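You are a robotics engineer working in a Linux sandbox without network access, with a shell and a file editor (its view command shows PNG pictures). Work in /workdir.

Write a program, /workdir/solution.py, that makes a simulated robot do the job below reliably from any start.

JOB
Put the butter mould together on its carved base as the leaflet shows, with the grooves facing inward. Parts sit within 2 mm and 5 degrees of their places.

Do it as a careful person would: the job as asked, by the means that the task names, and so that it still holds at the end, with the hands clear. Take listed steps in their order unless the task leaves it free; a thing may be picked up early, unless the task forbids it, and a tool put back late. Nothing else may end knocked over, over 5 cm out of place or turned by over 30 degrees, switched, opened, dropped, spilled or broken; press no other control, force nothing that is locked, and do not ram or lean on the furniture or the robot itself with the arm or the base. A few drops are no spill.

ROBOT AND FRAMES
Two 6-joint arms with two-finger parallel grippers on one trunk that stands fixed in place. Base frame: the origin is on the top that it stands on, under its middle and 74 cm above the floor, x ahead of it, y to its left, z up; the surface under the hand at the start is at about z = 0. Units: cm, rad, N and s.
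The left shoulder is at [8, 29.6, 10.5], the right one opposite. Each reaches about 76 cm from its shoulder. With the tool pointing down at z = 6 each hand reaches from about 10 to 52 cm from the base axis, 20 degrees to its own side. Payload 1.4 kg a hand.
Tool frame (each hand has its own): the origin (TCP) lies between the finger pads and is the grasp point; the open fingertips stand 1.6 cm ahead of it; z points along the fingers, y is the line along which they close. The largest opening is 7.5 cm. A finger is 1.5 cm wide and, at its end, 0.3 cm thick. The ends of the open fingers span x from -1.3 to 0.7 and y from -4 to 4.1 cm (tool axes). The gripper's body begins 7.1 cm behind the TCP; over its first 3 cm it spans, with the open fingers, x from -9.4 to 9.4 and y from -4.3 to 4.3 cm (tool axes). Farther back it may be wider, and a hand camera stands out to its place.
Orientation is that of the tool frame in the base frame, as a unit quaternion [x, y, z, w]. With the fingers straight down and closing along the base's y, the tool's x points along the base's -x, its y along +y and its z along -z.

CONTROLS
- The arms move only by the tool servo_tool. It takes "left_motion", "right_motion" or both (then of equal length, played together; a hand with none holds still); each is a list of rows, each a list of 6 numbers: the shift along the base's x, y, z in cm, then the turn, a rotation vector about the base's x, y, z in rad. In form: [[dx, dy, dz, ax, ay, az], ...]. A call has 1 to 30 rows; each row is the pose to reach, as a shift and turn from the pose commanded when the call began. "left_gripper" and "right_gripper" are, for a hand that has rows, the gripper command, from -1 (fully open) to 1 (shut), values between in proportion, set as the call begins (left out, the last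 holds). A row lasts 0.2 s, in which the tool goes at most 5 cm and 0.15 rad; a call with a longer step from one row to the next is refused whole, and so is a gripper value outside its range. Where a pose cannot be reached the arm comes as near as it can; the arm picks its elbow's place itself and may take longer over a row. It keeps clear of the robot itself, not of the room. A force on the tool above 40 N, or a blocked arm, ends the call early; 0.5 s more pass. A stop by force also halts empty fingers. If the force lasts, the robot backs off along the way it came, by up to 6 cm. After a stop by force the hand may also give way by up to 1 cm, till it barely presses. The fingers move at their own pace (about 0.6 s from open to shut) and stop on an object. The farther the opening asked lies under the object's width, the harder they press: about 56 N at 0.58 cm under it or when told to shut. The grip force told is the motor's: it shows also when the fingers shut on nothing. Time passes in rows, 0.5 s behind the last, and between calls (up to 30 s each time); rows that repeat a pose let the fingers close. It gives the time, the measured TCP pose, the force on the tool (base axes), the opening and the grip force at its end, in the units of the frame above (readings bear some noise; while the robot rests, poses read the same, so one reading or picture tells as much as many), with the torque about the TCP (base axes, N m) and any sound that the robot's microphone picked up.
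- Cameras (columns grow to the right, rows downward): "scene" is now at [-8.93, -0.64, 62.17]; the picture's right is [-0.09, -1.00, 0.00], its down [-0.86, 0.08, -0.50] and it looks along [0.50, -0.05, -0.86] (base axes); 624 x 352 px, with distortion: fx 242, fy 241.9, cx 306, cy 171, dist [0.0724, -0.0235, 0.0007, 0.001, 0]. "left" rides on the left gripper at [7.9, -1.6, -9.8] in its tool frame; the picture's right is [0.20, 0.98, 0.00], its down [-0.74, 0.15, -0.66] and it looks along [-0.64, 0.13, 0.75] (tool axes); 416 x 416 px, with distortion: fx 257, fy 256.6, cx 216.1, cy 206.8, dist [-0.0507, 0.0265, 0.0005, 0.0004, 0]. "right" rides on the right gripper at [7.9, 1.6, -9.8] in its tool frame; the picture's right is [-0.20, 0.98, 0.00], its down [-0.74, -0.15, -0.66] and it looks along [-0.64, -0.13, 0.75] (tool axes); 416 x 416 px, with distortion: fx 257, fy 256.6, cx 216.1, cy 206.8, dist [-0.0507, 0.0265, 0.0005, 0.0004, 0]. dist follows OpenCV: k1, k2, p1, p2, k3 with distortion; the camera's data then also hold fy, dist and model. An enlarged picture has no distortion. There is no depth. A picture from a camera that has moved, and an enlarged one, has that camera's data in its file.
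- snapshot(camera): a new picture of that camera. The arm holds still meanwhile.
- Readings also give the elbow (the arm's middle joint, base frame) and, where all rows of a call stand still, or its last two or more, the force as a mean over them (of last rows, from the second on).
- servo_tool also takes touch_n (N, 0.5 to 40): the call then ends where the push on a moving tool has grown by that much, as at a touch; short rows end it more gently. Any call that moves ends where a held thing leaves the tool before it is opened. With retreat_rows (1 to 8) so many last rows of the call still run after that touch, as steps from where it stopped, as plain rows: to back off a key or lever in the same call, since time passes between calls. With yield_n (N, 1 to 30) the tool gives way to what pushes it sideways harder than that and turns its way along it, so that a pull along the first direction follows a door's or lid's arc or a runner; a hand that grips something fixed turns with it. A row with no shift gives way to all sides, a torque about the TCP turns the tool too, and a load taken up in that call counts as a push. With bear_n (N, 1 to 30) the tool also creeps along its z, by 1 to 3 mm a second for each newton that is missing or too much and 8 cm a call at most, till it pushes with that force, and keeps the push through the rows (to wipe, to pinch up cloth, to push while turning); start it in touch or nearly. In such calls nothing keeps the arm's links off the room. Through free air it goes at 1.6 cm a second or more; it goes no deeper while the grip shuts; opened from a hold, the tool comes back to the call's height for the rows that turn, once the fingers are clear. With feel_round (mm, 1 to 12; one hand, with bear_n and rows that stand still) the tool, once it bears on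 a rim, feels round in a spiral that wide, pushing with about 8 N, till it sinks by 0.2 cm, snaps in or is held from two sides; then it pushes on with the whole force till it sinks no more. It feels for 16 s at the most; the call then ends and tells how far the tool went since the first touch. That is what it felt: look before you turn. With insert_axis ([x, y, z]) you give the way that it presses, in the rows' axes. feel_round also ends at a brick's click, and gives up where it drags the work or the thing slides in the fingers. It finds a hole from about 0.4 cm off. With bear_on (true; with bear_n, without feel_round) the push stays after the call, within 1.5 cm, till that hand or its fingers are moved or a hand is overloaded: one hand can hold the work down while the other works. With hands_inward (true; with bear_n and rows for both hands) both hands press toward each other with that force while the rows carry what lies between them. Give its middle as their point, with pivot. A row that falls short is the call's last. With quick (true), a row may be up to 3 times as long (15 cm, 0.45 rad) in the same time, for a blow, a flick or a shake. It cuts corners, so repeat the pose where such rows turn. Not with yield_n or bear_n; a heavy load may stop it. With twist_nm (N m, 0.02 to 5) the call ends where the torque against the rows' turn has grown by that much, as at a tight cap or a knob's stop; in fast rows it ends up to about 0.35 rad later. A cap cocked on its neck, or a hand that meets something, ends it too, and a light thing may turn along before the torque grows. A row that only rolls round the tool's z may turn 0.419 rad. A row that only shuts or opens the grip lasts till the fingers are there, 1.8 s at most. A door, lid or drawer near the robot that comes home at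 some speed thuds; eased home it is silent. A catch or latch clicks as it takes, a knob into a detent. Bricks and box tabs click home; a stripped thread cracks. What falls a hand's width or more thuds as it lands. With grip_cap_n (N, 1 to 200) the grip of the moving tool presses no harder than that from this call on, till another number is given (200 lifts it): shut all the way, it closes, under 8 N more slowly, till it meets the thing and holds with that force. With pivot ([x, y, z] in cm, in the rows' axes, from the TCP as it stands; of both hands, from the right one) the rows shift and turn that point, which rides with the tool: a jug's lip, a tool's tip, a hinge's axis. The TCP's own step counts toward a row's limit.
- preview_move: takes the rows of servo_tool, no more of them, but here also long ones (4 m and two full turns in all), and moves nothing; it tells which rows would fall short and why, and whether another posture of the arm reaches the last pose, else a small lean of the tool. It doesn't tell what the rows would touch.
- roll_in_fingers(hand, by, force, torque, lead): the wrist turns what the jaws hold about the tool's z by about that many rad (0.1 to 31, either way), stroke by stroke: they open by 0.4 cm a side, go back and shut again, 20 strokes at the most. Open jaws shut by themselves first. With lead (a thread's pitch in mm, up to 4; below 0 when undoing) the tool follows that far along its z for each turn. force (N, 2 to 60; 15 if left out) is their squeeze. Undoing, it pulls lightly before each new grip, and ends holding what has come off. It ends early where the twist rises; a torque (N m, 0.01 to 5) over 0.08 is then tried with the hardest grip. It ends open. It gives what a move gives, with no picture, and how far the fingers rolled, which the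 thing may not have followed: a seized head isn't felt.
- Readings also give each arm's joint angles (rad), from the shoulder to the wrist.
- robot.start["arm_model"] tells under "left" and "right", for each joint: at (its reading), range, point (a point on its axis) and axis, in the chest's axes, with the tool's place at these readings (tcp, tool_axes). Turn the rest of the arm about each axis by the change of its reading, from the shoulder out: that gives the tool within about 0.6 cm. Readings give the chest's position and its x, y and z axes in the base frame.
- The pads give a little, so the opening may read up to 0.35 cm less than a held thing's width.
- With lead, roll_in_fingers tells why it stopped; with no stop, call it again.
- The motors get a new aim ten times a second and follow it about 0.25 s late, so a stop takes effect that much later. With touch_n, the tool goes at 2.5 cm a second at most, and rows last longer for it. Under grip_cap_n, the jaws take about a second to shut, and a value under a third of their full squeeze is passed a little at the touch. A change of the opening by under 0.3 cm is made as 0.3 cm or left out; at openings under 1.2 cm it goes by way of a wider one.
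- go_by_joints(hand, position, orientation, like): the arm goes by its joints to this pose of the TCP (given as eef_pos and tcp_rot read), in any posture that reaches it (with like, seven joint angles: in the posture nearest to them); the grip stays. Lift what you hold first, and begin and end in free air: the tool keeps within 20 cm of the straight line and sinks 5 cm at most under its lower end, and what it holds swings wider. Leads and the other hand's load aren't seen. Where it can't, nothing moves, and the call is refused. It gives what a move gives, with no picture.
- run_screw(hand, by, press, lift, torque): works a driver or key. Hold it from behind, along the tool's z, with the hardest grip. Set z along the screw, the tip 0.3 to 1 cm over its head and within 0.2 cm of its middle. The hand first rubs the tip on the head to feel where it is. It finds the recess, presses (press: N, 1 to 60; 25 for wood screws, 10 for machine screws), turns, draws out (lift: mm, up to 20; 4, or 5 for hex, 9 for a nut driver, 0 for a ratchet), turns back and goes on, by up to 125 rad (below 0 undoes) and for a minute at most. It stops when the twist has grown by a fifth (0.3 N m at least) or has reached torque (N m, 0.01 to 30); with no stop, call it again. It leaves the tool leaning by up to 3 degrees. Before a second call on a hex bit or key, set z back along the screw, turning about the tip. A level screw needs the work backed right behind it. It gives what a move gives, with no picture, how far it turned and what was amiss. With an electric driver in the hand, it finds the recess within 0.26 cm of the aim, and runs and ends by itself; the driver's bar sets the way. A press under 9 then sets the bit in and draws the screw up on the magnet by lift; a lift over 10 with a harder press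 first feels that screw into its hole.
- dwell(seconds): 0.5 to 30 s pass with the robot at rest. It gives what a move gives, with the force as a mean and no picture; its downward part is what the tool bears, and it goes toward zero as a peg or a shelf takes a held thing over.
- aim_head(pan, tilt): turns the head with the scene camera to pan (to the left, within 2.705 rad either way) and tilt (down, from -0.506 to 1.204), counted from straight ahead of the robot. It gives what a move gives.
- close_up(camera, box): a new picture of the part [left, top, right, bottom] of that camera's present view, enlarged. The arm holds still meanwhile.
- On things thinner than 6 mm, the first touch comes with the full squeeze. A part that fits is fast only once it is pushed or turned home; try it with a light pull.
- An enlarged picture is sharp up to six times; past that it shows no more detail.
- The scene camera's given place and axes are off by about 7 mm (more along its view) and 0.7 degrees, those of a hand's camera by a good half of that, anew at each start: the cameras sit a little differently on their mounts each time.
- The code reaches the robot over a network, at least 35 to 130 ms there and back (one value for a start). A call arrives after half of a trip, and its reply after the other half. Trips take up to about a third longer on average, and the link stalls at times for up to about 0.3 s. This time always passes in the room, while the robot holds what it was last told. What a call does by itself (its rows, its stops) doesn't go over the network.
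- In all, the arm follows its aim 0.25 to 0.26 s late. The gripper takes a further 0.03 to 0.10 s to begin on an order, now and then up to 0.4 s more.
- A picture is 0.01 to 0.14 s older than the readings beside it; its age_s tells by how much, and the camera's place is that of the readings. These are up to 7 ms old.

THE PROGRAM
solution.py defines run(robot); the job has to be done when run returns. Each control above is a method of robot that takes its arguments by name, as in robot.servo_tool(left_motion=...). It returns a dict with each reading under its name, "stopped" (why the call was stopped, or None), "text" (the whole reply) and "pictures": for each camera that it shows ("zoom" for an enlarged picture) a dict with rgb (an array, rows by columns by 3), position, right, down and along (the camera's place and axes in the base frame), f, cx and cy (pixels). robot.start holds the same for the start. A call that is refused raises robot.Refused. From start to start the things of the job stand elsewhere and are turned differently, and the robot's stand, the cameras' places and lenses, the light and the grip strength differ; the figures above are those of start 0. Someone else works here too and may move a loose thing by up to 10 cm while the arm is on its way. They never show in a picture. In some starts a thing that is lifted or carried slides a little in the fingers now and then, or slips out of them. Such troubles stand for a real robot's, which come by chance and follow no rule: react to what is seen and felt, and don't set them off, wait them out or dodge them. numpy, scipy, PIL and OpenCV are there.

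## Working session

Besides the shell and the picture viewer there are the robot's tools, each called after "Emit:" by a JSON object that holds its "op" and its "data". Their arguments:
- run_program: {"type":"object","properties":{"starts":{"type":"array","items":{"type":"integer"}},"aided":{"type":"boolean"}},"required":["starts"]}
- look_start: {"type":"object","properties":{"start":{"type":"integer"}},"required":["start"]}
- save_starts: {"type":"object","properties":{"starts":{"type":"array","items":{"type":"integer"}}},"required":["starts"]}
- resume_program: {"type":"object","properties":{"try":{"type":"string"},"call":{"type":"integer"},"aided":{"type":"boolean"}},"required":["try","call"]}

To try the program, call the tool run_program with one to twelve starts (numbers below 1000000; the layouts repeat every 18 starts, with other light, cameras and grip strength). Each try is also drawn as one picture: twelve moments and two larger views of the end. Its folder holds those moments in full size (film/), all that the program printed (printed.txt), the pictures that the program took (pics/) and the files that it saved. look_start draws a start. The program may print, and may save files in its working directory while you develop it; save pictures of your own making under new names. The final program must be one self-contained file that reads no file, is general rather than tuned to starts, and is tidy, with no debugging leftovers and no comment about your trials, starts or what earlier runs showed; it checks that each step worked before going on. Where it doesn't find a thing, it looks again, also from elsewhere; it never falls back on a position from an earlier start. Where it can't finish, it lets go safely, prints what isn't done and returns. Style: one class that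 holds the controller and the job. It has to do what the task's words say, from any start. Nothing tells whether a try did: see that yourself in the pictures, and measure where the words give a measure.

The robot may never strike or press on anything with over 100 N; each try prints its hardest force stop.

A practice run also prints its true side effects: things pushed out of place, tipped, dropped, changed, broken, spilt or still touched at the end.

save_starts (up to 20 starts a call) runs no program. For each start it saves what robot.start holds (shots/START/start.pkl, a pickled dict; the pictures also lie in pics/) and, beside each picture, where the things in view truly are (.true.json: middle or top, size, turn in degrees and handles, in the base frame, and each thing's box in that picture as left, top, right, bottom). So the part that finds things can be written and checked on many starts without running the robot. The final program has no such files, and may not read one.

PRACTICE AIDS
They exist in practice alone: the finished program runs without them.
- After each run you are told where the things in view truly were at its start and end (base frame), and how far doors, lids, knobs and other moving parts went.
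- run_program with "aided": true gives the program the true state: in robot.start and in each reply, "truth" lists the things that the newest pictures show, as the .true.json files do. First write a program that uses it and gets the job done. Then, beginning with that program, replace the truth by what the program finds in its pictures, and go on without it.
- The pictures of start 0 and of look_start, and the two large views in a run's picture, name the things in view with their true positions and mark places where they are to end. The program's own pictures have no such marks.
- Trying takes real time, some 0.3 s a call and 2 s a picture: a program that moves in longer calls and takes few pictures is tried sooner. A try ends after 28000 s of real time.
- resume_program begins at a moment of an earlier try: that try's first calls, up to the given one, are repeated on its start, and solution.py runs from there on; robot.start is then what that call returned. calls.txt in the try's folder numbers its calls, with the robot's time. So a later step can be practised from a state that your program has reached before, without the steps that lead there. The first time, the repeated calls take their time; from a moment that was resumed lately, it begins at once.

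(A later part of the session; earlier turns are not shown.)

```bash
cd /workdir && cat src/g_hand.py src/h_grips.py src/m_core.py
```

```text
# ---------------------------------------------------------------- hand cameras

def finger_outline(opening):
    """Points on the rims of both fingers, and the way along the rim that has the finger on its right."""
    shares = (np.linspace(0.08, 0.8, 14), np.linspace(0.3, 0.7, 3), [0.5], np.linspace(0.1, 0.85, 8),
              np.linspace(0.2, 0.8, 8))
    spans = np.diff(FINGER, axis=0)
    points = np.array([start + span * s for start, span, own in zip(FINGER, spans, shares) for s in own])
    ways = np.repeat(spans, [len(own) for own in shares], 0)
    points = points + Y * opening / 2
    return np.r_[points, points * (1, -1, 1)], np.r_[ways, ways * (-1, 1, -1)]


def hand_shape(opening):
    finger = np.r_[FINGER, corners(np.array([(-9.3, 0, -7), (0.8, 2.3, -5.6)]))] + Y * opening / 2
    return Record(hulls=[finger, finger * (1, -1, 1), corners(np.array([(-9.4, -5, -9), (1, 5, -6)]))])


def true_mount(picture, mount, opening):
    """Where a hand's camera truly sits, from the dark fingers in its picture; and the share of rim that fits."""
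    view = make_view(picture, Record(pose=np.eye(4)), mount, TABLE_TINT)
    light = cv2.GaussianBlur(view.layers[..., 0], (0, 0), 0.5)
    points, ways = finger_outline(opening)
    spread, step = np.repeat([0.4, 0.005], 3), np.zeros(6)
    taps = np.arange(-3, 3.01, 0.5)
    slope = (taps * np.exp(-taps ** 2 / 1.6) / 1.55)[None]
    rows = np.arange(len(points))
    for reach in (18, 12, 7, 4, 2.5, 2):
        pixels = project(view, points, nudge(mount, step * spread))[0]
        across = unit(project(view, points + 0.01 * ways, nudge(mount, step * spread))[0] - pixels)[:, ::-1] * (1, -1)
        offsets = np.arange(-reach - 3, reach + 3.01, 0.5)
        grid = (pixels[:, None] + across[:, None] * offsets[:, None]).astype(np.float32)
        profile = cv2.remap(light, grid[..., 0], grid[..., 1], cv2.INTER_LINEAR, borderMode=cv2.BORDER_REPLICATE)
        rise = cv2.filter2D(profile, -1, slope)
        contrast = (rise / (cv2.blur(profile, (13, 1)) + 0.004))[:, 6:-6]
        near = contrast.argmax(1)[:, None] + np.arange(3, 10)
        weights = np.maximum(rise[rows[:, None], near], 1e-6) ** 4
        edges = pixels + across * ((weights * offsets[near]).sum(1) / weights.sum(1))[:, None]
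        clear = ramp(contrast.max(1), 0.1, 0.4)

        def misses(guess):
            return ((project(view, points, nudge(mount, guess * spread))[0] - edges) * across).sum(1)

        step = least_squares(lambda guess: np.r_[np.arctan(misses(guess) / (0.3 * reach)) * clear * 1.5, guess], step).x
    return nudge(mount, step * spread), float(np.mean((np.abs(misses(step)) < 0.8) & (clear > 0.5)))


# ---------------------------------------------------------------- grips and seats

PAD = TIP - Z * 0.5
SPARE = 2.0
HOVER = 3.5
HOLDS = {"base": [(Y, 5.84, (0, 0, z), 0) for z in (2.1, 2.3)],
         "side": [(Y, 1.4, (0, 0, 5), 0), (Y, 1.4, (3.5, 0, 5), 1), (Y, 1.4, (-3.5, 0, 5), 1)]
         + [(Z, 6.2, (x, y, 3.1), 2) for x in (-4, 4) for y in (-0.3, 0.3)],
         "board": [(X, 0.8, (0, 0, 4.4), 0), (X, 0.8, (0, 1.5, 4.4), 1), (X, 0.8, (0, -1.5, 4.4), 1)]
         + [(Z, 5.4, (x, y, 2.7), 2) for x in (-0.3, 0.3) for y in (-2.3, 2.3)],
         "tie": [(X, 1.1, (0, 0, z), 0) for z in (2.2, 2.4, 2.6)] + [(X, 1.1, (0, y, 1.9), 1) for y in (-3.8, 0, 3.8)]
         + [(Z, 1.2, (x, y, 2), 2) for x in (-0.2, 0.2) for y in (-3, 0, 3)],
         "plunger": [(turn(Z * a * DEG) @ X, 3.0, (0, 0, 7.1), 0) for a in range(0, 180, 20)]}
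SEATS = {"side": [flat_pose(0, -3.7, 1.4, 0), flat_pose(0, 3.7, 1.4, np.pi)],
         "board": [pose((5.8, 0, 2.2)), pose((-5.8, 0, 2.2))],
         "tie": [pose((7.4, 0, 5.8)), pose((-7.4, 0, 5.8))],
         "plunger": [pose((0, 0, 2.2))]}
DEPTHS = {"base": 1.5, "side": 0.8, "board": 5.4, "tie": 1.4, "plunger": 6.05}
ON_END = {"side": Y * np.pi / 2, "board": X * np.pi / 2, "tie": X * np.pi / 2}
TWISTS = (0, 20, -20, 40, -40, 55, -55)
HALF_TURN = flat_pose(0, 0, 0, np.pi)


def opening_for(width):
    return width + np.where(width < 5, SPARE, 1.15)


def grips_of(kind):
    """Tool poses in the part's frame, from all round each hold (closing axis, width, pads' place, cost)."""
    tools, widths, costs = [], [], []
    part = Record(pose=np.eye(4), shape=SHAPES[kind])
    pad = np.array([(x, 0, z, 1) for x in np.linspace(-0.55, 0.7, 6) for z in TIP[2] - np.arange(0.05, 1.2, 0.1)])
    for closing, width, place, cost in HOLDS[kind]:
        ways = [turn(closing * a * DEG) @ (Y if closing[2] else Z) for a in np.arange(0, 360, 7.5)]
        frames = np.array([pose(place, np.c_[np.cross(y, z), y, z]) @ pose(-PAD)
                           for z in ways for y in (closing, -closing)])
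        spheres = np.r_[LIMB_BALLS[6], finger_balls(opening_for(width))]
        touching = (box_distance((pad @ frames.transpose(0, 2, 1))[..., None, :3], part.shape.boxes).min(2) < 0).mean(1)
        usable = (clearance(frames, spheres, [part]) > 0) & (touching > 0.27)
        tools += list(frames[usable])
        widths += [width] * usable.sum()
        costs += list(cost + 0.5 * (1 - touching[usable]))
    tools = np.array(tools)
    return Record(tools=tools, pads=(tools @ pose(PAD))[:, :3, 3], widths=np.array(widths), costs=np.array(costs))


GRIPS = {kind: grips_of(kind) for kind in HOLDS}


def backed_off(tools, distance):
    """The tool poses, drawn back and up in the plane of the fingers."""
    closing = tools[..., :3, 1]
    out = tools.copy()
    out[..., :3, 3] += distance * unit(Z - tools[..., :3, 2] - closing[..., 2:] * closing)
    return out


def alike(kind, frame):
    """The poses in which a part looks the same."""
    return [frame] if kind in ("base", "side") else [frame, frame @ HALF_TURN]


def nearest(kind, seat, frame):
    return min(alike(kind, seat), key=lambda same: norm(gap(frame, same)[3:]))


def misfit(kind, frame, seat):
    """How far a part is seen from the seat, where 1 is the limit. Heights are seen less exactly than places."""
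    middle = pose(SHAPES[kind].bounds.mean(0))
    error = gap(frame @ middle, nearest(kind, seat, frame) @ middle)
    return max(abs(error[0]) / 0.2, abs(error[1]) / 0.3, abs(error[2]) / 0.5, norm(error[3:]) / (5 * DEG))


# ---------------------------------------------------------------- the controller and the job

COUNTS = {"base": 1, "plunger": 1, "side": 2, "board": 2, "tie": 2}
FOLDED = np.array([0, -0.5, 0, 1.45, 0, 0])
HEADROOM = 8.5
REGRIP = 7.0
FIRST_DOUBT = np.diag(np.repeat([1.2, 0.02, 0.03], [3, 3, 6]) ** 2)
SHAKE = np.array([0.012, 0.012, -0.012, 0.02, -0.02, 0.02])


class MouldBuilder:
    """Drives both arms and the cameras, and does the job. A step that fails raises RuntimeError."""

    def __init__(self, robot):
        self.robot, self.readings = robot, robot.start
        self.chance = np.random.default_rng(1)
        self.arms = [self.new_arm(name) for name in SHOULDERS]
        self.head = Record(pose=np.eye(4), tint=TABLE_TINT, aim=robot.start["head pan, tilt"], wide=None)
        self.parts, self.room, self.clutter = [], [], []
        self.table = self.bare = self.first_place = None

    # ------------------------------------------------------------ arms

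    def new_arm(self, name):
        """root and bias correct the readings to where the arm truly is; doubt is their covariance."""
        home, aim, picture = pose(SHOULDERS[name]), self.read_pose(name), self.readings["pictures"][name]
        arm = Record(name=name, home=home, aim=aim, root=home, bias=np.zeros(6), load=None, opening=FULL_OPENING,
                     doubt=FIRST_DOUBT, sag=np.zeros(6), lost=False, tint=TABLE_TINT,
                     looked_from=posture(home, aim), mount=inverse(aim) @ camera_pose(picture), mount_fit=0)
        self.calibrate(arm, picture)
        return arm

    def calibrate(self, arm, picture):
        mount, share = true_mount(picture, arm.mount, self.width(arm))
        if share > max(arm.mount_fit, 0.4):
            arm.mount, arm.mount_fit = mount, share

    def read_pose(self, name):
        return pose(self.readings[f"{name}_eef_pos"], Rotation.from_quat(self.readings[f"{name}_tcp_rot"]).as_matrix())

    def width(self, arm):
        return self.readings[f"{arm.name}_gripper_width"]

    def angles(self, arm):
        return posture(arm.home, self.read_pose(arm.name))

    def frames(self, arm, angles=None):
        return chain(arm.root, (self.angles(arm) if angles is None else angles) + arm.bias)

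    def tool(self, arm):
        return self.frames(arm)[6]

    def angles_for(self, arm, tools):
        return posture(arm.root, tools) - arm.bias

    def body(self, arm):
        frames = self.frames(arm)
        return [Record(pose=frames[6], shape=PAWS)] + [Record(pose=frames[k], shape=s) for k, s in LIMBS.items()]

    def fixtures(self):
        return POLE + [Record(pose=arm.home, shape=FOOT) for arm in self.arms]

    def room_for(self, arm, angles, opening, grip=None, without=None, floor=0.0, others=True):
        """The free distance round the arm in each posture. grip is a load's shape and pose in the hand."""
        frames = self.frames(arm, angles)
        other = next(other for other in self.arms if other is not arm)
        parts = [part for part in self.parts if part is not without and part is not arm.load]
        things = self.room + self.clutter + POLE + parts + (self.body(other) if others else [])
        spheres = np.r_[LIMB_BALLS[6], finger_balls(opening)]
        if grip is not None:
            load = balls(grip.shape, 0.1)
            spheres = np.r_[spheres, np.c_[carry(grip.pose, load[:, :3]), load[:, 3]]]
        free = [clearance(frames[:, 6], spheres, things + self.fixtures()[len(POLE):], floor),
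                clearance(inverse(frames[:, 1]) @ frames[:, 6], spheres, [Record(pose=np.eye(4), shape=LIMBS[1])]) + 1]
        free += [clearance(frames[:, k], LIMB_BALLS[k], things) for k in (1, 2, 3)]
        return np.min(free, 0)

    def room_now(self, arm, angles, floor=0.0):
        if arm.load is None:
            return self.room_for(arm, angles, arm.opening, floor=floor)
        return self.room_for(arm, angles, self.width(arm), Record(shape=arm.load.shape, pose=arm.load.in_hand), floor=floor)

    # ------------------------------------------------------------ moving

    def command(self, arm, tools, **options):
        """Plays the read-frame poses as rows. Tells whether they all ran."""
        rows = [gap(tool, arm.aim).round(5).tolist() for tool in tools]
        reply = self.readings = self.robot.servo_tool(**{f"{arm.name}_motion": rows}, **options)
        complete = not reply["stopped"] and not any("out of reach" in key for key in reply)
        arm.aim = tools[-1] if complete else self.read_pose(arm.name)
        if arm.load is not None:
            arm.load.pose = self.tool(arm) @ arm.load.in_hand
            if self.width(arm) < arm.load.width - 0.55:
                self.forget(arm.load)
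                kind, arm.load = arm.load.kind, None
                raise RuntimeError(f"the {kind} slipped out of the fingers")
        return complete

    def drive(self, arm, goal, pace=3.5):
        """Moves the joints straight to the posture, by at most pace cm a row, easing in and out."""
        arm.sag = np.zeros(6)
        path = np.linspace(posture(arm.home, arm.aim), goal, 30)
        tools = chain(arm.home, path)[:, 6]
        steps = np.array([gap(b, a) for a, b in zip(tools, tools[1:])])
        effort = np.maximum(np.linalg.norm(steps[:, :3], axis=1), np.linalg.norm(steps[:, 3:], axis=1) * 26)
        done = np.r_[0, np.cumsum(effort + 1e-9)] / pace
        count = int(done[-1]) + 1
        marks = np.r_[0.4, np.arange(count) + 1.2, count + 0.6] / (count + 0.6) * done[-1]
        rows = np.stack([np.interp(marks, done, column) for column in path.T], -1)
        for part in np.array_split(chain(arm.home, rows)[:, 6], -(-len(rows) // 20)):
            if not self.command(arm, part):
                raise RuntimeError(f"the {arm.name} arm was stopped: {self.readings['stopped'] or 'out of reach'}")

    def route(self, arm, goal, margin, floor):
        """Postures that lead to the goal in straight joint moves that keep the margin, where the ends allow it."""
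        ends = np.array([self.angles(arm), goal])
        allowed = self.room_now(arm, ends, floor) - 0.15

        def passable(first, second):
            line = np.linspace(first, second, int(norm((second - first) * SWEEP) / 1.5) + 2)
            away = np.linalg.norm((line[:, None] - ends) * SWEEP, axis=2)
            needed = np.minimum((allowed + 0.15 * np.maximum(away - 12, 0)).min(1), margin)
            return (self.room_now(arm, line, floor) >= needed).all()

        if passable(*ends):
            return [goal]
        shares = self.chance.uniform(-0.3, 1.3, (400, 1)).clip(0, 1)
        scatter = self.chance.normal((0, -0.5, 0.1, 0, 0, 0), (0.4, 0.6, 0.6, 0.4, 0.3, 0.4), (400, 6))
        nodes = ends[0] + (ends[1] - ends[0]) * shares + scatter * self.chance.uniform(0.05, 1, (400, 1))
        nodes = nodes[leeway(nodes) > 0.04]
        nodes = np.r_[ends, nodes[self.room_now(arm, nodes, floor) > min(allowed.min() + 1, margin)][:150]]
        lengths = np.linalg.norm((nodes[:, None] - nodes) * SWEEP, axis=2) + 3
        lengths[0, 1] = lengths[1, 0] = 0
        checked = set()
        for _ in range(600):
            onward = dijkstra(lengths, indices=1, return_predecessors=True)[1]
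            if onward[0] < 0:
                break
            path = [0]
            while path[-1] != 1:
                path.append(onward[path[-1]])
            for a, b in zip(path, path[1:]):
                if (a, b) not in checked and not passable(nodes[a], nodes[b]):
                    lengths[a, b] = lengths[b, a] = 0
                    break
                checked.add((a, b))
            else:
                return nodes[path[1:]]
        raise RuntimeError(f"no free way for the {arm.name} arm")

    def travel(self, arm, goal, margin=2.0, floor=HEADROOM, pace=3.5):
        if not leeway(goal) >= 0:
            raise RuntimeError(f"out of the {arm.name} arm's reach")
        for stop in self.route(arm, goal, margin, floor):
            self.drive(arm, stop, pace)

    def raised(self, arm, tool, subject=None):
        """A posture close above the tool pose, over everything on the table and with the subject in view."""
        outward = unit((tool[:3, 3] - arm.root[:3, 3]) * (1, 1, 0))
        moves = np.array(list(itertools.product(np.arange(0, 19, 1.5), (0, 3, 7, 12), np.arange(-0.27, 0.9, 0.09))))
        tools = np.array([nudge(tool, np.r_[Z * up - outward * back, np.cross(outward, Z) * tilt])
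                          for up, back, tilt in moves])
        angles = self.angles_for(arm, tools)
        usable = leeway(angles) > 0.005
        if not usable.any():
            raise RuntimeError(f"the {arm.name} arm cannot rise")
        angles = angles[usable]
        costs = np.abs(moves[usable]) @ (0.3, 0.7, 10) + 100 * np.maximum(0.05 - leeway(angles), 0)
        if subject is not None:
            points = (inverse(tools[usable] @ arm.mount) @ subject.pose)[:, :3] @ np.c_[corners(subject.shape.bounds), [1] * 8].T
            costs += 30 * ramp(np.abs(points[:, :2]).max(1) / np.maximum(points[:, 2], 1), 0.6, 0.9).mean(1)
        return angles[np.argmin(costs - 10 * np.minimum(self.room_now(arm, angles, HEADROOM), 2.2))]

    def rise(self, arm):
        if self.room_now(arm, self.angles(arm)[None], HEADROOM)[0] < 1.5:
            self.travel(arm, self.raised(arm, self.tool(arm)), 1.0, 0.0, 2.0)

    def park(self, arm, azimuth=0.6):
        goal = FOLDED + np.eye(6)[0] * azimuth * np.sign(arm.home[1, 3])
        if norm(self.angles(arm) - goal) > 0.1:
            self.rise(arm)
            self.travel(arm, goal)

    def set_opening(self, arm, opening):
        self.command(arm, [arm.aim], **{f"{arm.name}_gripper": float(np.clip(1 - 2 * opening / FULL_OPENING, -1, 1))})
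        arm.opening = opening
```

```bash
cd /workdir && cat src/n_survey.py src/o_plan.py
```

```text
    # ------------------------------------------------------------ the scene camera

    def scene_view(self, picture):
        self.head.tint = table_tint(picture["rgb"], self.head.tint)
        return veil(make_view(picture, self.head, camera_pose(picture), self.head.tint), self.robot_blocks())

    def turn_head(self, pan):
        """A wide view, with the head turned by pan from where it looks at the work."""
        aim = np.add(self.head.aim, (pan, 0))
        if norm(aim - self.readings["head pan, tilt"]) > 0.02:
            self.readings = self.robot.aim_head(pan=float(aim[0]), tilt=float(aim[1]))
        picture = self.robot.snapshot(camera="scene")["pictures"]["scene"]
        if self.head.wide is not None:
            motion = camera_pose(picture) @ inverse(self.head.wide.mount)
            self.head.pose = motion @ self.head.pose @ inverse(motion)
        self.head.wide = self.scene_view(picture)
        return self.head.wide

    def head_link(self):
        return link(self.head, None, self.head.pose, (0.5, 0.5, 0.5, 0.01, 0.01, 0.01), self.head.wide.mount[:3, 3])

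    def zoom_box(self, box, power):
        """The box of the wide view, widened to the picture's proportions and enlarged by power at most."""
        size = self.head.wide.size
        span = size * np.clip(((box[2:] - box[:2] + 10) / size).max(), 1 / power, 1)
        corner = np.clip((box[:2] + box[2:] - span) / 2, 0, size - span)
        return np.r_[corner, corner + span].astype(int)

    def zoom(self, box):
        return self.scene_view(self.robot.close_up(camera="scene", box=box.tolist())["pictures"]["zoom"])

    def robot_blocks(self):
        return self.fixtures() + [piece for arm in self.arms for piece in self.body(arm)]

    def standing(self):
        return [part for part in self.parts if part.in_hand is None]

    def map_room(self):
        """Finds the table, the walls and the leaflet."""
        views = [self.turn_head(pan) for pan in (0.6, -0.6, 0)]
        layers = np.any([map_layers(view, self.robot_blocks()) for view in views], 0)
        layers[..., 1:] &= ~layers[..., :1]
        rim = table_outline(layers)
        self.table = cv2.fillConvexPoly(np.zeros(layers.shape[:2], np.uint8), rim, 1)
        self.room = find_walls(layers, rim) + find_leaflet(layers, self.table)
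        self.bare = cv2.morphologyEx(layers[..., 0].astype(np.uint8), cv2.MORPH_CLOSE, disc(2))

    def on_the_table(self, view):
        """Where the view looks at the table within the arms' reach, and not at the leaflet."""
        places = ground_point(view, np.dstack(np.meshgrid(*map(np.arange, view.size))), 2)
        cells = ((places[..., :2] - MAP_CORNER) / CELL).astype(np.float32)
        inside = cv2.remap(self.table, cells[..., 0], cells[..., 1], cv2.INTER_NEAREST) > 0
        near = np.min([np.linalg.norm(places - arm.home[:3, 3], axis=-1) for arm in self.arms], 0) < 82
        faces = [block(thing.pose, (-21, 21, 0, 1, 0.5, 30)) for thing in self.room if thing.pose[2, 2] < 0.99]
        loads = [block(arm.load.pose, (arm.load.shape.bounds.T + (-2, 2)).ravel()) for arm in self.arms if arm.load]
        return inside & near & (silhouette(view, faces + loads) == 0)

    def missing(self):
        return [kind for kind, count in COUNTS.items() if sum(part.kind == kind for part in self.parts) < count]

    def close_views(self, wide):
        """Enlarged views of all the wood and brass that the wide view shows on the table."""
        tinted = (wide.red + 0.25 * wide.yellow > 0.17) & (wide.yellow > 0) & self.on_the_table(wide)
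        boxes = []
        for patch in sorted(patches(wide, tinted, 4), key=lambda patch: -norm(patch.box[2:] - patch.box[:2])):
            if not any((box[:2] < patch.box[:2] - 4).all() and (box[2:] > patch.box[2:] + 4).all() for box in boxes):
                boxes.append(self.zoom_box(patch.box, 3.5))
        return [self.zoom(box) for box in boxes]

    def identify(self, views):
        """Adds the parts that the views show and that aren't known yet."""
        found = []
        for view in views:
            region, tried = self.on_the_table(view), []
            for _ in range(8):
                fresh = [patch for patch in patches(view, wood_left(view, self.parts + found) & region, 5)
                         if in_frame(view, patch.box.reshape(2, 2), 1).all()
                         and not any(norm(patch.box - box) < 8 for box in tried)]
                if not fresh:
                    break
                tried.append(fresh[0].box)
                part = spot(view, fresh[0], self.missing(), self.parts + found)
                found += [part] if part else []
        for part in sorted(found, key=lambda part: -part.share):
            if part.kind in self.missing():
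                self.parts.append(part)

    def refit(self, views, reaches):
        parts = self.standing()
        result = fit(views, parts, [self.head_link()] + [self.part_link(part) for part in parts], reaches, 4)
        self.accept()
        return result

    def gone(self, wide):
        """The parts in whose places the wide view shows the table."""
        table = np.hypot(wide.red, wide.yellow) < 0.11
        masks = [(part, silhouette(wide, [part]) > 0) for part in self.standing()]
        return [part for part, mask in masks if (table & mask).sum() > (0.25 if part.kind == "base" else 0.55) * mask.sum()]

    def watch(self):
        for part in self.gone(self.turn_head(0)):
            raise RuntimeError(f"a {part.kind} has been moved")

    def forget_moved(self, wide, views):
        """Forgets the parts that the pictures don't show in their places."""
        for part in self.gone(wide):
            self.forget(part)
        result = self.refit(views, (6, 4, 3, 2))
        for part in self.standing():
            if part.seat is not None and doubted(result, part, 0.65) and not doubted(result, self.base(), 0.55):
                self.check_seat(part, views)
            elif doubted(result, part, 0.55):
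                self.forget(part)

    def forget(self, part):
        self.parts = [other for other in self.parts if other is not part and (part.kind != "base" or not other.on_base)]

    def survey(self):
        """Clears the view and finds all the parts."""
        for arm in self.arms:
            self.park(arm)
            if arm.lost:
                arm.root, arm.bias, arm.doubt, arm.lost = arm.home, np.zeros(6), FIRST_DOUBT, False
        if self.table is None:
            self.map_room()
        for pan in (0, 0.5, -0.5):
            wide = self.turn_head(pan)
            views = self.close_views(wide)
            if self.standing():
                self.forget_moved(wide, views)
            self.identify(views)
            if self.standing():
                self.refit(views, (3, 2, 2))
            if not self.missing():
                break
        else:
            raise RuntimeError("cannot find: " + ", ".join(self.missing()))
        if pan:
            self.turn_head(0)
        if self.first_place is None:
            self.first_place = self.base().pose

    # ------------------------------------------------------------ planning

    def named(self, kind):
        return [part for part in self.parts if part.kind == kind]

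    def base(self):
        return self.named("base")[0]

    def effort(self, arm, stations, margin):
        """What it costs to pass through these sets of tool poses: more when slanted or near the joints' limits."""
        free = leeway(self.angles_for(arm, np.array(stations))).min(0)
        return np.where(free > margin, 60 * np.maximum(0.25 - free, 0) ** 2, np.inf) + 2 * (1 + stations[0][..., 2, 2])

    def access(self, arm, tools, openings, lift, without, margin):
        """What it costs to stand in each tool pose, to back off from it and to rise from it by lift."""
        stations = [tools, backed_off(tools, HOVER), lifted(tools, lift)]
        costs = self.effort(arm, stations, margin)
        for opening, station in itertools.product(np.unique(openings), stations):
            chosen = np.flatnonzero(np.isfinite(costs) & (openings == opening))
            if len(chosen):
                free = self.room_for(arm, self.angles_for(arm, station[chosen]), opening, without=without, others=False)
                costs[chosen] += np.where(free > (-0.2 if arm.load else 0), 0.5 * np.maximum(1 - free, 0), np.inf)
        return costs

    def ways_to_take(self, arm, part, margin):
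        """For each grip, the best tool pose and opening. Closing askew on a thin part turns it into line."""
        grips = GRIPS[part.kind]
        ways = Record(grips=grips, costs=np.full(len(grips.costs), np.inf), tools=grips.tools.copy(), openings=grips.widths + 0)
        others = [other for other in self.parts if other is not part] + self.room + self.fixtures()
        for twist in TWISTS:
            frames = np.array([swing(place, Z * twist * DEG) for place in carry(part.pose, grips.pads)]) @ part.pose
            tools = frames @ grips.tools
            openings = np.minimum(opening_for(grips.widths) + abs(twist) / 12, FULL_OPENING)
            costs = self.access(arm, tools, openings, 2.0, None if twist else part, margin) + grips.costs
            if twist:
                free = (grips.widths < 2) & (clearance(frames, balls(part.shape, 0), others) > 0.5)
                costs += np.where(free, 3 + abs(twist) / 15, np.inf)
            better = costs < ways.costs
            ways.costs[better], ways.tools[better], ways.openings[better] = costs[better], tools[better], openings[better]
        return ways

    def seat_costs(self, arm, part, seats, grips, margin):
        """The cost of setting the part into each of the seats with each of the grips."""
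        slant = 1 + grips.tools[:, 2, 2]
        own = np.where(slant < 0.55, 8 * slant + 2 * grips.costs, np.inf)
        return np.array([own + self.access(arm, lifted(self.base().pose @ seat, 0.1) @ grips.tools,
                                           grips.widths + 0.6, DEPTHS[part.kind] + 0.5, part, margin) for seat in seats])

    def resting_places(self, part):
        """Poses on bare table, where the part can be put down to be taken in another way."""
        cells = np.argwhere(cv2.erode(self.bare, disc(norm(part.shape.bounds[1, :2]) + 1)))[:, ::-1]
        places = cell_place(self.chance.permutation(cells))
        reach = np.min([np.linalg.norm(places - arm.root[:2, 3], axis=1) for arm in self.arms], 0)
        rests = np.outer((0,) if part.rest[2, 2] > 0.9 else (0, 1, -1), ON_END.get(part.kind, 0 * Z))
        frames = np.array([on_table(part.kind, turn(Z * self.chance.uniform(0, 7)) @ turn(rests[k % len(rests)]), place)
                           for k, place in enumerate(places[(reach > 16) & (reach < 55) & (places[:, 0] > 8)][:600])])
        others = self.room + self.fixtures() + [other for other in self.parts if other is not part]
        return frames[clearance(frames.reshape(-1, 4, 4), balls(part.shape, 0), others) > 4][:300].reshape(-1, 4, 4)

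    def rest_costs(self, arm, places, grips, margin):
        """The cost of each grip at each resting place, with only the table in the way."""
        costs = np.full((len(places), len(grips.tools)), np.inf)
        spheres = np.r_[LIMB_BALLS[6], finger_balls(4)]
        stances = np.unique(places[:, 2].round(2), axis=0, return_inverse=True)[1].ravel()
        for stance in set(stances):
            rows = np.flatnonzero(stances == stance)
            free = np.flatnonzero(clearance(places[rows[0]] @ grips.tools, spheres, [], 0) > 0.1)
            tools = places[rows, None] @ grips.tools[free]
            costs[np.ix_(rows, free)] = self.effort(arm, [tools, lifted(tools, 4)], margin) + grips.costs[free]
        return costs + 0.02 * np.linalg.norm(places[:, :3, 3] - self.base().pose[:3, 3], axis=1)[:, None]

    def onward_costs(self, part, seats, places):
        """For each resting place, the cost of bringing the part on to a seat, by way of more such places if need be."""
        grips = GRIPS[part.kind]
        resting = np.hstack([self.rest_costs(arm, places, grips, 0.12) for arm in self.arms])
        holding = np.hstack([self.seat_costs(arm, part, seats, grips, 0.08).min(0) for arm in self.arms])
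        for _ in range(3):
            onward = (resting + holding).min(1)
            holding = np.minimum(holding, (resting + onward[:, None]).min(0, initial=np.inf) + REGRIP)
        return onward

    def plan(self, part, seats, arms, margin, direct=True):
        """The best way to bring the part to one of the seats or, failing that, to a resting place."""
        seats, turned = zip(*[(seat, same) for seat in seats for same in alike(part.kind, seat)])
        choices = []
        for arm in arms:
            if arm.load is part:
                grip = Record(tools=inverse(part.in_hand)[None], widths=np.array([part.width]), costs=np.zeros(1))
                choices.append((arm, Record(grips=grip, costs=[0], tools=[self.tool(arm)], openings=[part.width])))
            else:
                choices.append((arm, self.ways_to_take(arm, part, margin)))

        def best(arm, ways, costs, goals, labels):
            row, grip = np.unravel_index((costs + ways.costs).argmin(), costs.shape)
            return Record(cost=costs[row, grip] + ways.costs[grip], arm=arm, tool=ways.tools[grip], row=row,
                          opening=ways.openings[grip], grip=ways.grips.tools[grip], width=ways.grips.widths[grip],
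                          goal=goals[row], seat=labels[row])

        options = [best(arm, ways, self.seat_costs(arm, part, turned, ways.grips, margin), turned, seats)
                   for arm, ways in choices if direct]
        detour = part.kind != "base" and all(option.cost > REGRIP for option in options)
        places = self.resting_places(part) if detour else []
        if len(places):
            onward = self.onward_costs(part, turned, places)[:, None] + REGRIP
            for arm, ways in choices:
                costs = self.rest_costs(arm, places, ways.grips, margin) + onward
                for _ in range(30):
                    option = best(arm, ways, costs, places, [None] * len(places))
                    if self.access(arm, (option.goal @ option.grip)[None], np.array([option.width + 1]), 4, part, margin)[0] < np.inf:
                        options.append(option)
                        break
                    costs[option.row] = np.inf
        return min(options, key=lambda option: option.cost, default=Record(cost=np.inf))

    def awkwardness(self, frame):
        """What the hardest seat costs, by reach alone, if the base stands in this pose."""
        arm, worst = min(self.arms, key=lambda arm: norm(arm.home[:3, 3] - frame[:3, 3])), 0
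        for kind, seat in [(kind, seat) for kind in SEATS for seat in SEATS[kind]]:
            grips = GRIPS[kind].tools[(GRIPS[kind].tools[:, 2, 2] < -0.7) & (GRIPS[kind].costs < 0.9)]
            tools = np.array([frame @ same @ grips for same in alike(kind, seat)])
            costs = self.effort(arm, [tools, backed_off(tools, HOVER), lifted(tools, DEPTHS[kind] + 1)], 0.07)
            worst = max(worst, (costs + 8 * (1 + grips[:, 2, 2])).min())
        return min(worst, 20)

    def handier_place(self):
        """Where a seat is awkward to reach: a better pose for the empty base, close to where it first stood."""
        base = self.base()
        now = self.awkwardness(base.pose)
        if now < 2.5 or any(part.on_base for part in self.parts):
            return None
        others = self.room + self.fixtures() + [part for part in self.parts if part is not base]
        options = [(now - 1, None)]
        for shift, way, yaw in itertools.product((2, 3.6), np.arange(12) * 30 * DEG, np.arange(-20, 21, 10) * DEG):
            place = nudge(self.first_place, np.r_[turn(Z * way) @ X * shift, Z * yaw])
            free = clearance(np.array([blend(base.pose, place, s) for s in (0.25, 0.5, 0.75, 1)]), balls(base.shape, 0), others)
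            if free.min() > 1:
                options.append((self.awkwardness(place) + 0.05 * shift + 0.5 * abs(yaw) + 0.2 * (5 - free[-1]), place))
        return min(options, key=lambda option: option[0])[1]
```

```bash
cd /workdir && cat src/p_look.py src/q_job.py
```

```text
    # ------------------------------------------------------------ the hand cameras

    def hand_view(self, arm):
        picture = self.robot.snapshot(camera=arm.name)["pictures"][arm.name]
        if arm.mount_fit < 0.7 and arm.load is None:
            self.calibrate(arm, picture)
        arm.tint = table_tint(picture["rgb"], arm.tint)
        hand = Record(pose=self.tool(arm))
        return veil(make_view(picture, hand, arm.mount, arm.tint), [Record(pose=hand.pose, shape=hand_shape(self.width(arm)))])

    def scene_close(self, things):
        points = np.concatenate([carry(thing.pose, corners(thing.shape.bounds + [-Z, 3 * Z])) for thing in things])
        spots = project(self.head.wide, points)[0]
        return self.zoom(self.zoom_box(np.r_[spots.min(0), spots.max(0)], 5))

    def sensitivity(self, arm):
        """How the tool moves with the arm's root and with each joint's bias."""
        frames = self.frames(arm)
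        place = frames[6, :3, 3]
        joints = [np.r_[np.cross(frame[:3, axis], place - frame[:3, 3]), frame[:3, axis]] for frame, axis in zip(frames, AXES)]
        return np.c_[lever(place - arm.root[:3, 3]), np.transpose(joints)]

    def correct(self, arm, tool, covariance):
        """Shares the gap between the arm's model and the tool as seen among the root and the joints."""
        slope = self.sensitivity(arm)
        expected = slope @ arm.doubt @ slope.T
        gain = arm.doubt @ slope.T @ np.linalg.inv(expected)
        for _ in range(3):
            step = gain @ gap(tool, self.tool(arm))
            arm.root, arm.bias = nudge(arm.root, step[:6]), arm.bias + step[6:]
        arm.doubt = arm.doubt - gain @ (expected - covariance) @ gain.T

    def part_link(self, part, hand=None):
        if part.in_hand is not None:
            spin = 0.05 if part.kind == "plunger" else 0.008
            return link(part, hand, part.in_hand, (0.25, 0.05, 0.25, 0.008, 0.04, spin), carry(inverse(part.in_hand), PAD))
        if part.on_base:
            return link(part, self.base(), part.rest, (0.08, 0.08, 0.05, 0.015, 0.015, 0.015))
        return table_link(part, 0.15 if part.kind == "base" else 0.3, 0.01 if part.kind == "base" else 0.03)

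    def accept(self, hand=None):
        """Takes the fitted poses as what is expected from now on."""
        for part in self.parts:
            if part.in_hand is not None:
                part.in_hand = part.in_hand if hand is None else inverse(hand.pose) @ part.pose
            elif part.on_base:
                part.rest = inverse(self.base().pose) @ part.pose
            else:
                part.rest = on_table(part.kind, levelled(part.pose, part.rest), middle_of(part))

    def fit_hand(self, views, bond, reaches):
        links = [bond] + [self.part_link(part, bond.child) for part in self.parts] + [self.head_link()] * (len(views) - 1)
        return fit(views, self.parts, links, reaches)

    def lock_on(self, arm, views):
        """Fits the hand to the parts that stand in its view; first from where it should be, then from farther off."""
        hand, slope = views[0].carrier, self.sensitivity(arm)
        spread = slope @ arm.doubt @ slope.T
        blur = np.sqrt(np.trace(spread[:3, :3]) / 15 ** 2 + np.trace(spread[3:, 3:]))
        bodies, held = self.parts + [hand, self.head], [arm.load] * (arm.load is not None)
        before, bond, outcomes = [body.pose for body in bodies], link(hand, None, hand.pose, spread), []
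        for sweep in (0, 2 * blur + 0.05, 2 * blur + 0.15)[int(blur > 0.035):]:
            for body, frame in zip(bodies, before):
                body.pose = frame
            if sweep:
                turn_to_match(views[0], self.standing(), held, sweep)
                for part in held:
                    part.pose = hand.pose @ part.in_hand
            result = self.fit_hand(views, bond, (14, 9, 5, 3, 2) if sweep else (7, 4, 2.5, 2))
            seen, share = support(result, self.standing(), views[:1])
            self.note(arm, result, sweep)
            if bond.strain < 5 and (share > 0.5 or seen < 15):
                outcomes.append((seen * (share - 0.4), result, [body.pose for body in bodies]))
                if share > 0.72 or seen < 15:
                    break
        _, result, poses = max(outcomes, key=lambda outcome: outcome[0], default=(0, None, before))
        for body, frame in zip(bodies, poses):
            body.pose = frame
        return result

    def refind_load(self, arm, views, result):
        """Seeks a load that has slid or swung in the fingers."""
        part, hand = arm.load, views[0].carrier
        trials = [hand.pose @ pose((x, 0, z)) @ swing(PAD, Y * angle) @ part.in_hand
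                  for x, z in ((0, 0), (0, 0.8), (0.8, 0.3), (-0.8, 0.3)) for angle in (0, 0.25, -0.25, 0.5, -0.5)]
        refind(views, self.parts, part, trials, (0.4, 0.4, 0.4, 0.1, 0.1, 0.1), carry(inverse(part.in_hand), PAD))
        part.in_hand = inverse(hand.pose) @ part.pose
        return self.fit_hand(views, result.links[0], (4, 2.5, 2))

    def look(self, arm, subject, least_share=0.45):
        """Measures the hand and its load against the parts. The subject must be seen where it is expected."""
        moved = min(norm(self.angles(arm) - arm.looked_from), 1.0)
        arm.doubt = arm.doubt + np.diag(np.repeat([0.03 + 0.1 * moved, 0.0005, 0.002 + 0.005 * moved], [3, 3, 6]) ** 2)
        arm.looked_from = self.angles(arm)
        views = [self.hand_view(arm)]
        if arm.load is not None or subject.on_base:
            views.append(self.scene_close([self.base() if subject.on_base else subject, arm.load or subject]))
        result = self.lock_on(arm, views)
        if result and arm.load and (doubted(result, arm.load, 0.4) or doubted(result, arm.load, 0.6, views[1:])):
            result = self.refind_load(arm, views, result)
            self.note(arm, result, -1)
        if result is None or doubted(result, subject, least_share):
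            arm.lost = True
            raise RuntimeError(f"the {arm.name} hand does not see the parts where they were")
        self.correct(arm, views[0].carrier.pose, result.covariance[:6, :6])
        self.accept(views[0].carrier)
        if arm.load is not None and doubted(result, arm.load, 0.4):
            raise RuntimeError(f"cannot tell how the {arm.load.kind} sits in the fingers")
        return views

    def note(self, *_):
        pass

    def check_seat(self, part, views):
        """Measures a part that stands on the base; it keeps its seat only if it is there."""
        middle = part.shape.bounds.mean(0)
        place = self.base().pose @ nearest(part.kind, part.seat, part.rest)
        axis = X if part.kind == "side" else Y
        trials = [lifted(place @ swing(middle, axis * angle), rise) for rise in (0, 0.4) for angle in (0, 0.35, -0.35)]
        for tried in (trials[:1], trials):
            seen, share = refind(views, self.parts, part, tried, (0.2, 0.2, 0.2, 0.08, 0.08, 0.08), middle, (5, 3, 2, 2))
            part.rest = inverse(self.base().pose) @ part.pose
            seated = misfit(part.kind, part.rest, part.seat) < 1
            self.trace_seat(part, seen, share)
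            if seated and share > 0.75:
                return
        if seen > 15 and share < 0.55:
            self.forget(part)
            raise RuntimeError(f"the {part.kind} is not in its place")
        if seen > 15 and not seated:
            part.seat = None

    def trace_seat(self, *_):
        pass

    # ------------------------------------------------------------ handling

    def aims(self, arm, tools):
        """The joint angles to command for the tool poses, with the arm's sag made up for."""
        angles = self.angles_for(arm, tools) + arm.sag
        if leeway(angles).min() < 0:
            raise RuntimeError(f"out of the {arm.name} arm's reach")
        return angles

    def play(self, arm, angles):
        """Plays small steps of the joints, after a move to the first posture if that is farther off."""
        angles, sag = np.clip(angles, LOW, HIGH), arm.sag
        if norm((angles[0] - posture(arm.home, arm.aim)) * np.maximum(SWEEP, 30)) > 2.5:
            self.drive(arm, angles[0], 1.0)
        arm.sag = sag
        self.command(arm, chain(arm.home, angles)[:, 6])

    def glide(self, arm, goal, pace=1.0):
        """Moves the tool to the goal in a straight line."""
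        start = self.tool(arm)
        step = gap(goal, start)
        count = min(int(max(norm(step[:3]), norm(step[3:]) * 20) / pace) + 2, 30)
        self.play(arm, self.aims(arm, np.array([blend(start, goal, (k + 1) / count) for k in range(count)])))

    def settle(self, arm, goal, size=1.0, free=False):
        """Works the joints to and fro round the goal, less and less, so that their friction lets them come to it."""
        angles = self.aims(arm, goal)
        self.play(arm, [angles + size * SHAKE * (1 - k / 8) * (-1) ** k for k in range(8) for _ in range(2)] + [angles])
        if free:
            arm.sag = np.clip(angles - self.angles(arm), -0.02, 0.02)

    def lift(self, arm, height):
        """Raises the hand straight up, as far as the arm allows."""
        tools = np.array([lifted(self.tool(arm), h) for h in np.linspace(0, height, 8)])
        within = np.cumprod(leeway(self.angles_for(arm, tools) + arm.sag) > 0.005).sum()
        if within > 1:
            self.glide(arm, tools[within - 1])

    def take(self, part, seats):
        choice = self.plan(part, seats, self.arms, 0.07)
        if choice.cost == np.inf:
            raise RuntimeError(f"no way to take the {part.kind}")
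        arm = choice.arm
        for other in self.arms:
            if other is not arm:
                self.park(other)
        self.rise(arm)
        self.set_opening(arm, max(choice.opening, 5))
        self.travel(arm, self.raised(arm, choice.tool, part))
        self.watch()
        self.look(arm, part)
        choice = self.plan(part, seats, [arm], 0.04)
        if choice.cost == np.inf:
            raise RuntimeError(f"no way to take the {part.kind}")
        in_part = inverse(part.pose) @ choice.tool
        self.set_opening(arm, choice.opening)
        self.travel(arm, self.angles_for(arm, backed_off(choice.tool, HOVER)), 1.0, 0.0, 2.0)
        self.look(arm, part)
        self.glide(arm, backed_off(part.pose @ in_part, HOVER - 1))
        self.glide(arm, part.pose @ in_part)
        self.settle(arm, part.pose @ in_part)
        self.trace('at grip', arm, part.pose @ in_part)
        self.set_opening(arm, 0)
        if abs(self.width(arm) - choice.width + 0.1) > 0.35:
            self.set_opening(arm, choice.opening)
            raise RuntimeError(f"the fingers missed the {part.kind}")
        height = DEPTHS[part.kind] + 1 if part.on_base else 2
        arm.load, part.width, part.in_hand, part.on_base = part, choice.width, inverse(choice.grip), False
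        self.lift(arm, height)
        return arm

    def trace(self, *_):
        pass

    def release(self, arm, spare):
        part, arm.load = arm.load, None
        part.in_hand = None
        self.set_opening(arm, min(part.width + spare, opening_for(part.width)))
        self.glide(arm, backed_off(self.tool(arm), HOVER))

    def put_down(self, arm, place):
        part = arm.load
        self.travel(arm, self.raised(arm, place @ inverse(part.in_hand)))
        self.watch()
        self.look(arm, part)
        self.travel(arm, self.angles_for(arm, lifted(place, 2.5) @ inverse(part.in_hand)), 1.0, 0.0, 2.0)
        self.look(arm, part)
        self.lower(arm, place)

    def lower(self, arm, place):
        """Sets the load on the table from close by."""
        part = arm.load
        self.glide(arm, lifted(place, 2) @ inverse(part.in_hand))
        for depth in (0.3, 0.8, 1.3):
            goal = lifted(place, -depth) @ inverse(part.in_hand)
            self.glide(arm, goal, 0.5)
            if gap(self.tool(arm), goal)[2] > 0.4:
                break
        self.trace('put down', arm, place @ inverse(part.in_hand))
        part.pose = part.rest = on_table(part.kind, place[:3, :3], middle_of(part))
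        self.release(arm, SPARE)
        self.look(arm, part)

    def insert(self, arm, seat, goal):
        """Sets the load into the seat. A tie comes down a little outside it and slides in against the sides' steps."""
        part, base, depth = arm.load, self.base(), DEPTHS[arm.load.kind]
        outward = X * np.sign(goal[0, 3]) * 0.3 * (part.kind == "tie")

        def tool_at(height, shift):
            return base.pose @ pose(shift + Z * height) @ goal @ inverse(part.in_hand)

        self.travel(arm, self.raised(arm, tool_at(depth + 1, outward), base))
        self.watch()
        self.look(arm, base)
        self.travel(arm, self.angles_for(arm, tool_at(depth + 1, outward)), 0.8, 0.0, 2.0)
        self.settle(arm, tool_at(depth + 1, outward), free=True)
        self.look(arm, base)
        for attempt in range(5):
            shift = outward + self.chance.normal(0, 0.03 * attempt, 3) * (1, 1, 0)
            self.settle(arm, tool_at(depth + 0.3, shift))
            self.look(arm, base)
            self.trace('hover seen', arm, tool_at(depth + 0.3, shift))
            angles = self.aims(arm, np.array([tool_at(h, shift) for h in np.linspace(depth + 0.3, depth - 0.7, 20)]))
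            self.play(arm, np.r_[angles + SHAKE * 0.8 * (-1) ** (np.arange(20)[:, None] // 2), angles[-1:]])
            self.trace('entered', arm, tool_at(depth - 0.7, shift))
            if gap(self.tool(arm), tool_at(depth, shift))[2] < -0.3 and self.push_home(arm, seat, tool_at, outward):
                break
            self.glide(arm, tool_at(depth + 0.5, outward), 0.5)
        else:
            raise RuntimeError(f"the {part.kind} does not go in")
        part.on_base, part.seat, part.rest, part.pose = True, seat, goal, base.pose @ goal
        self.release(arm, 0.75)
        self.check_seat(part, self.look(arm, part, 0))

    def push_home(self, arm, seat, tool_at, outward):
        """Lowers a load that has entered its seat. Tells whether the pictures show it there."""
        self.glide(arm, tool_at(-0.1, outward), 0.4)
        for push in (0.4, 0.8):
            if outward.any() or push > 0.4:
                self.settle(arm, tool_at(-0.4 * push, -push * outward), 0.8)
            self.look(arm, self.base())
            self.trace('down seen', arm, tool_at(0, 0 * X))
            if misfit(arm.load.kind, inverse(self.base().pose) @ arm.load.pose, seat) < 0.9:
                return True
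        return False

    # ------------------------------------------------------------ the job

    def free_seats(self, kind):
        return [seat for seat in SEATS[kind] if not any(part.seat is seat for part in self.parts)]

    def next_kind(self):
        return next((kind for kind in SEATS if self.free_seats(kind)), None)

    def choose(self, kind):
        """The next part of this kind, and the seats that it may go to."""
        loose, seats = [part for part in self.named(kind) if part.seat is None], self.free_seats(kind)
        if len(loose) == 1 or any(part.on_base for part in loose):
            return max(loose, key=lambda part: part.on_base), seats
        costs = np.minimum([[self.plan(part, [seat], self.arms, 0.07).cost for seat in seats] for part in loose], 100)
        index, seat = np.unravel_index((costs + 0.9 * costs[::-1, ::-1]).argmin(), (2, 2))
        return loose[index], [seats[seat]]

    def advance(self, kind):
        """Brings one part to its seat, or to a place on the table where it can be taken better."""
        arm = next((arm for arm in self.arms if arm.load is not None), None)
        if arm is None:
            part, seats = self.choose(kind)
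            arm = self.take(part, seats)
            part.tries = 0
        else:
            part, seats = arm.load, self.free_seats(arm.load.kind)
            part.tries += 1
        choice = self.plan(part, seats, [arm], 0.02, part.kind == kind and part.tries < 2)
        if choice.cost == np.inf:
            raise RuntimeError(f"no way to bring the {part.kind} to its place")
        self.rise(arm)
        if choice.seat is None:
            self.put_down(arm, choice.goal)
        else:
            self.insert(arm, choice.seat, choice.goal)

    def withdraw(self):
        """Draws both hands up out of the work."""
        for arm in self.arms:
            if arm.load is not None and arm.load.kind == "base":
                self.lower(arm, arm.load.rest)
            elif self.room_now(arm, self.angles(arm)[None])[0] < 1:
                self.lift(arm, 3 if arm.load is None else DEPTHS[arm.load.kind] + 1)

    def build(self):
        for arm in self.arms:
            self.drive(arm, FOLDED + np.eye(6)[0] * self.angles(arm)[0])
        for _ in range(10):
            try:
                self.withdraw()
                self.survey()
                if self.next_kind() is None:
                    print("The butter mould is put together.")
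                    return
                place = self.handier_place()
                if place is not None:
                    self.lower(self.take(self.base(), [inverse(self.base().pose) @ place]), place)
                for _ in range(20):
                    if self.next_kind() is not None:
                        self.advance(self.next_kind())
            except (RuntimeError, self.robot.Refused) as trouble:
                self.report(trouble)

    def report(self, trouble):
        print(trouble)
```

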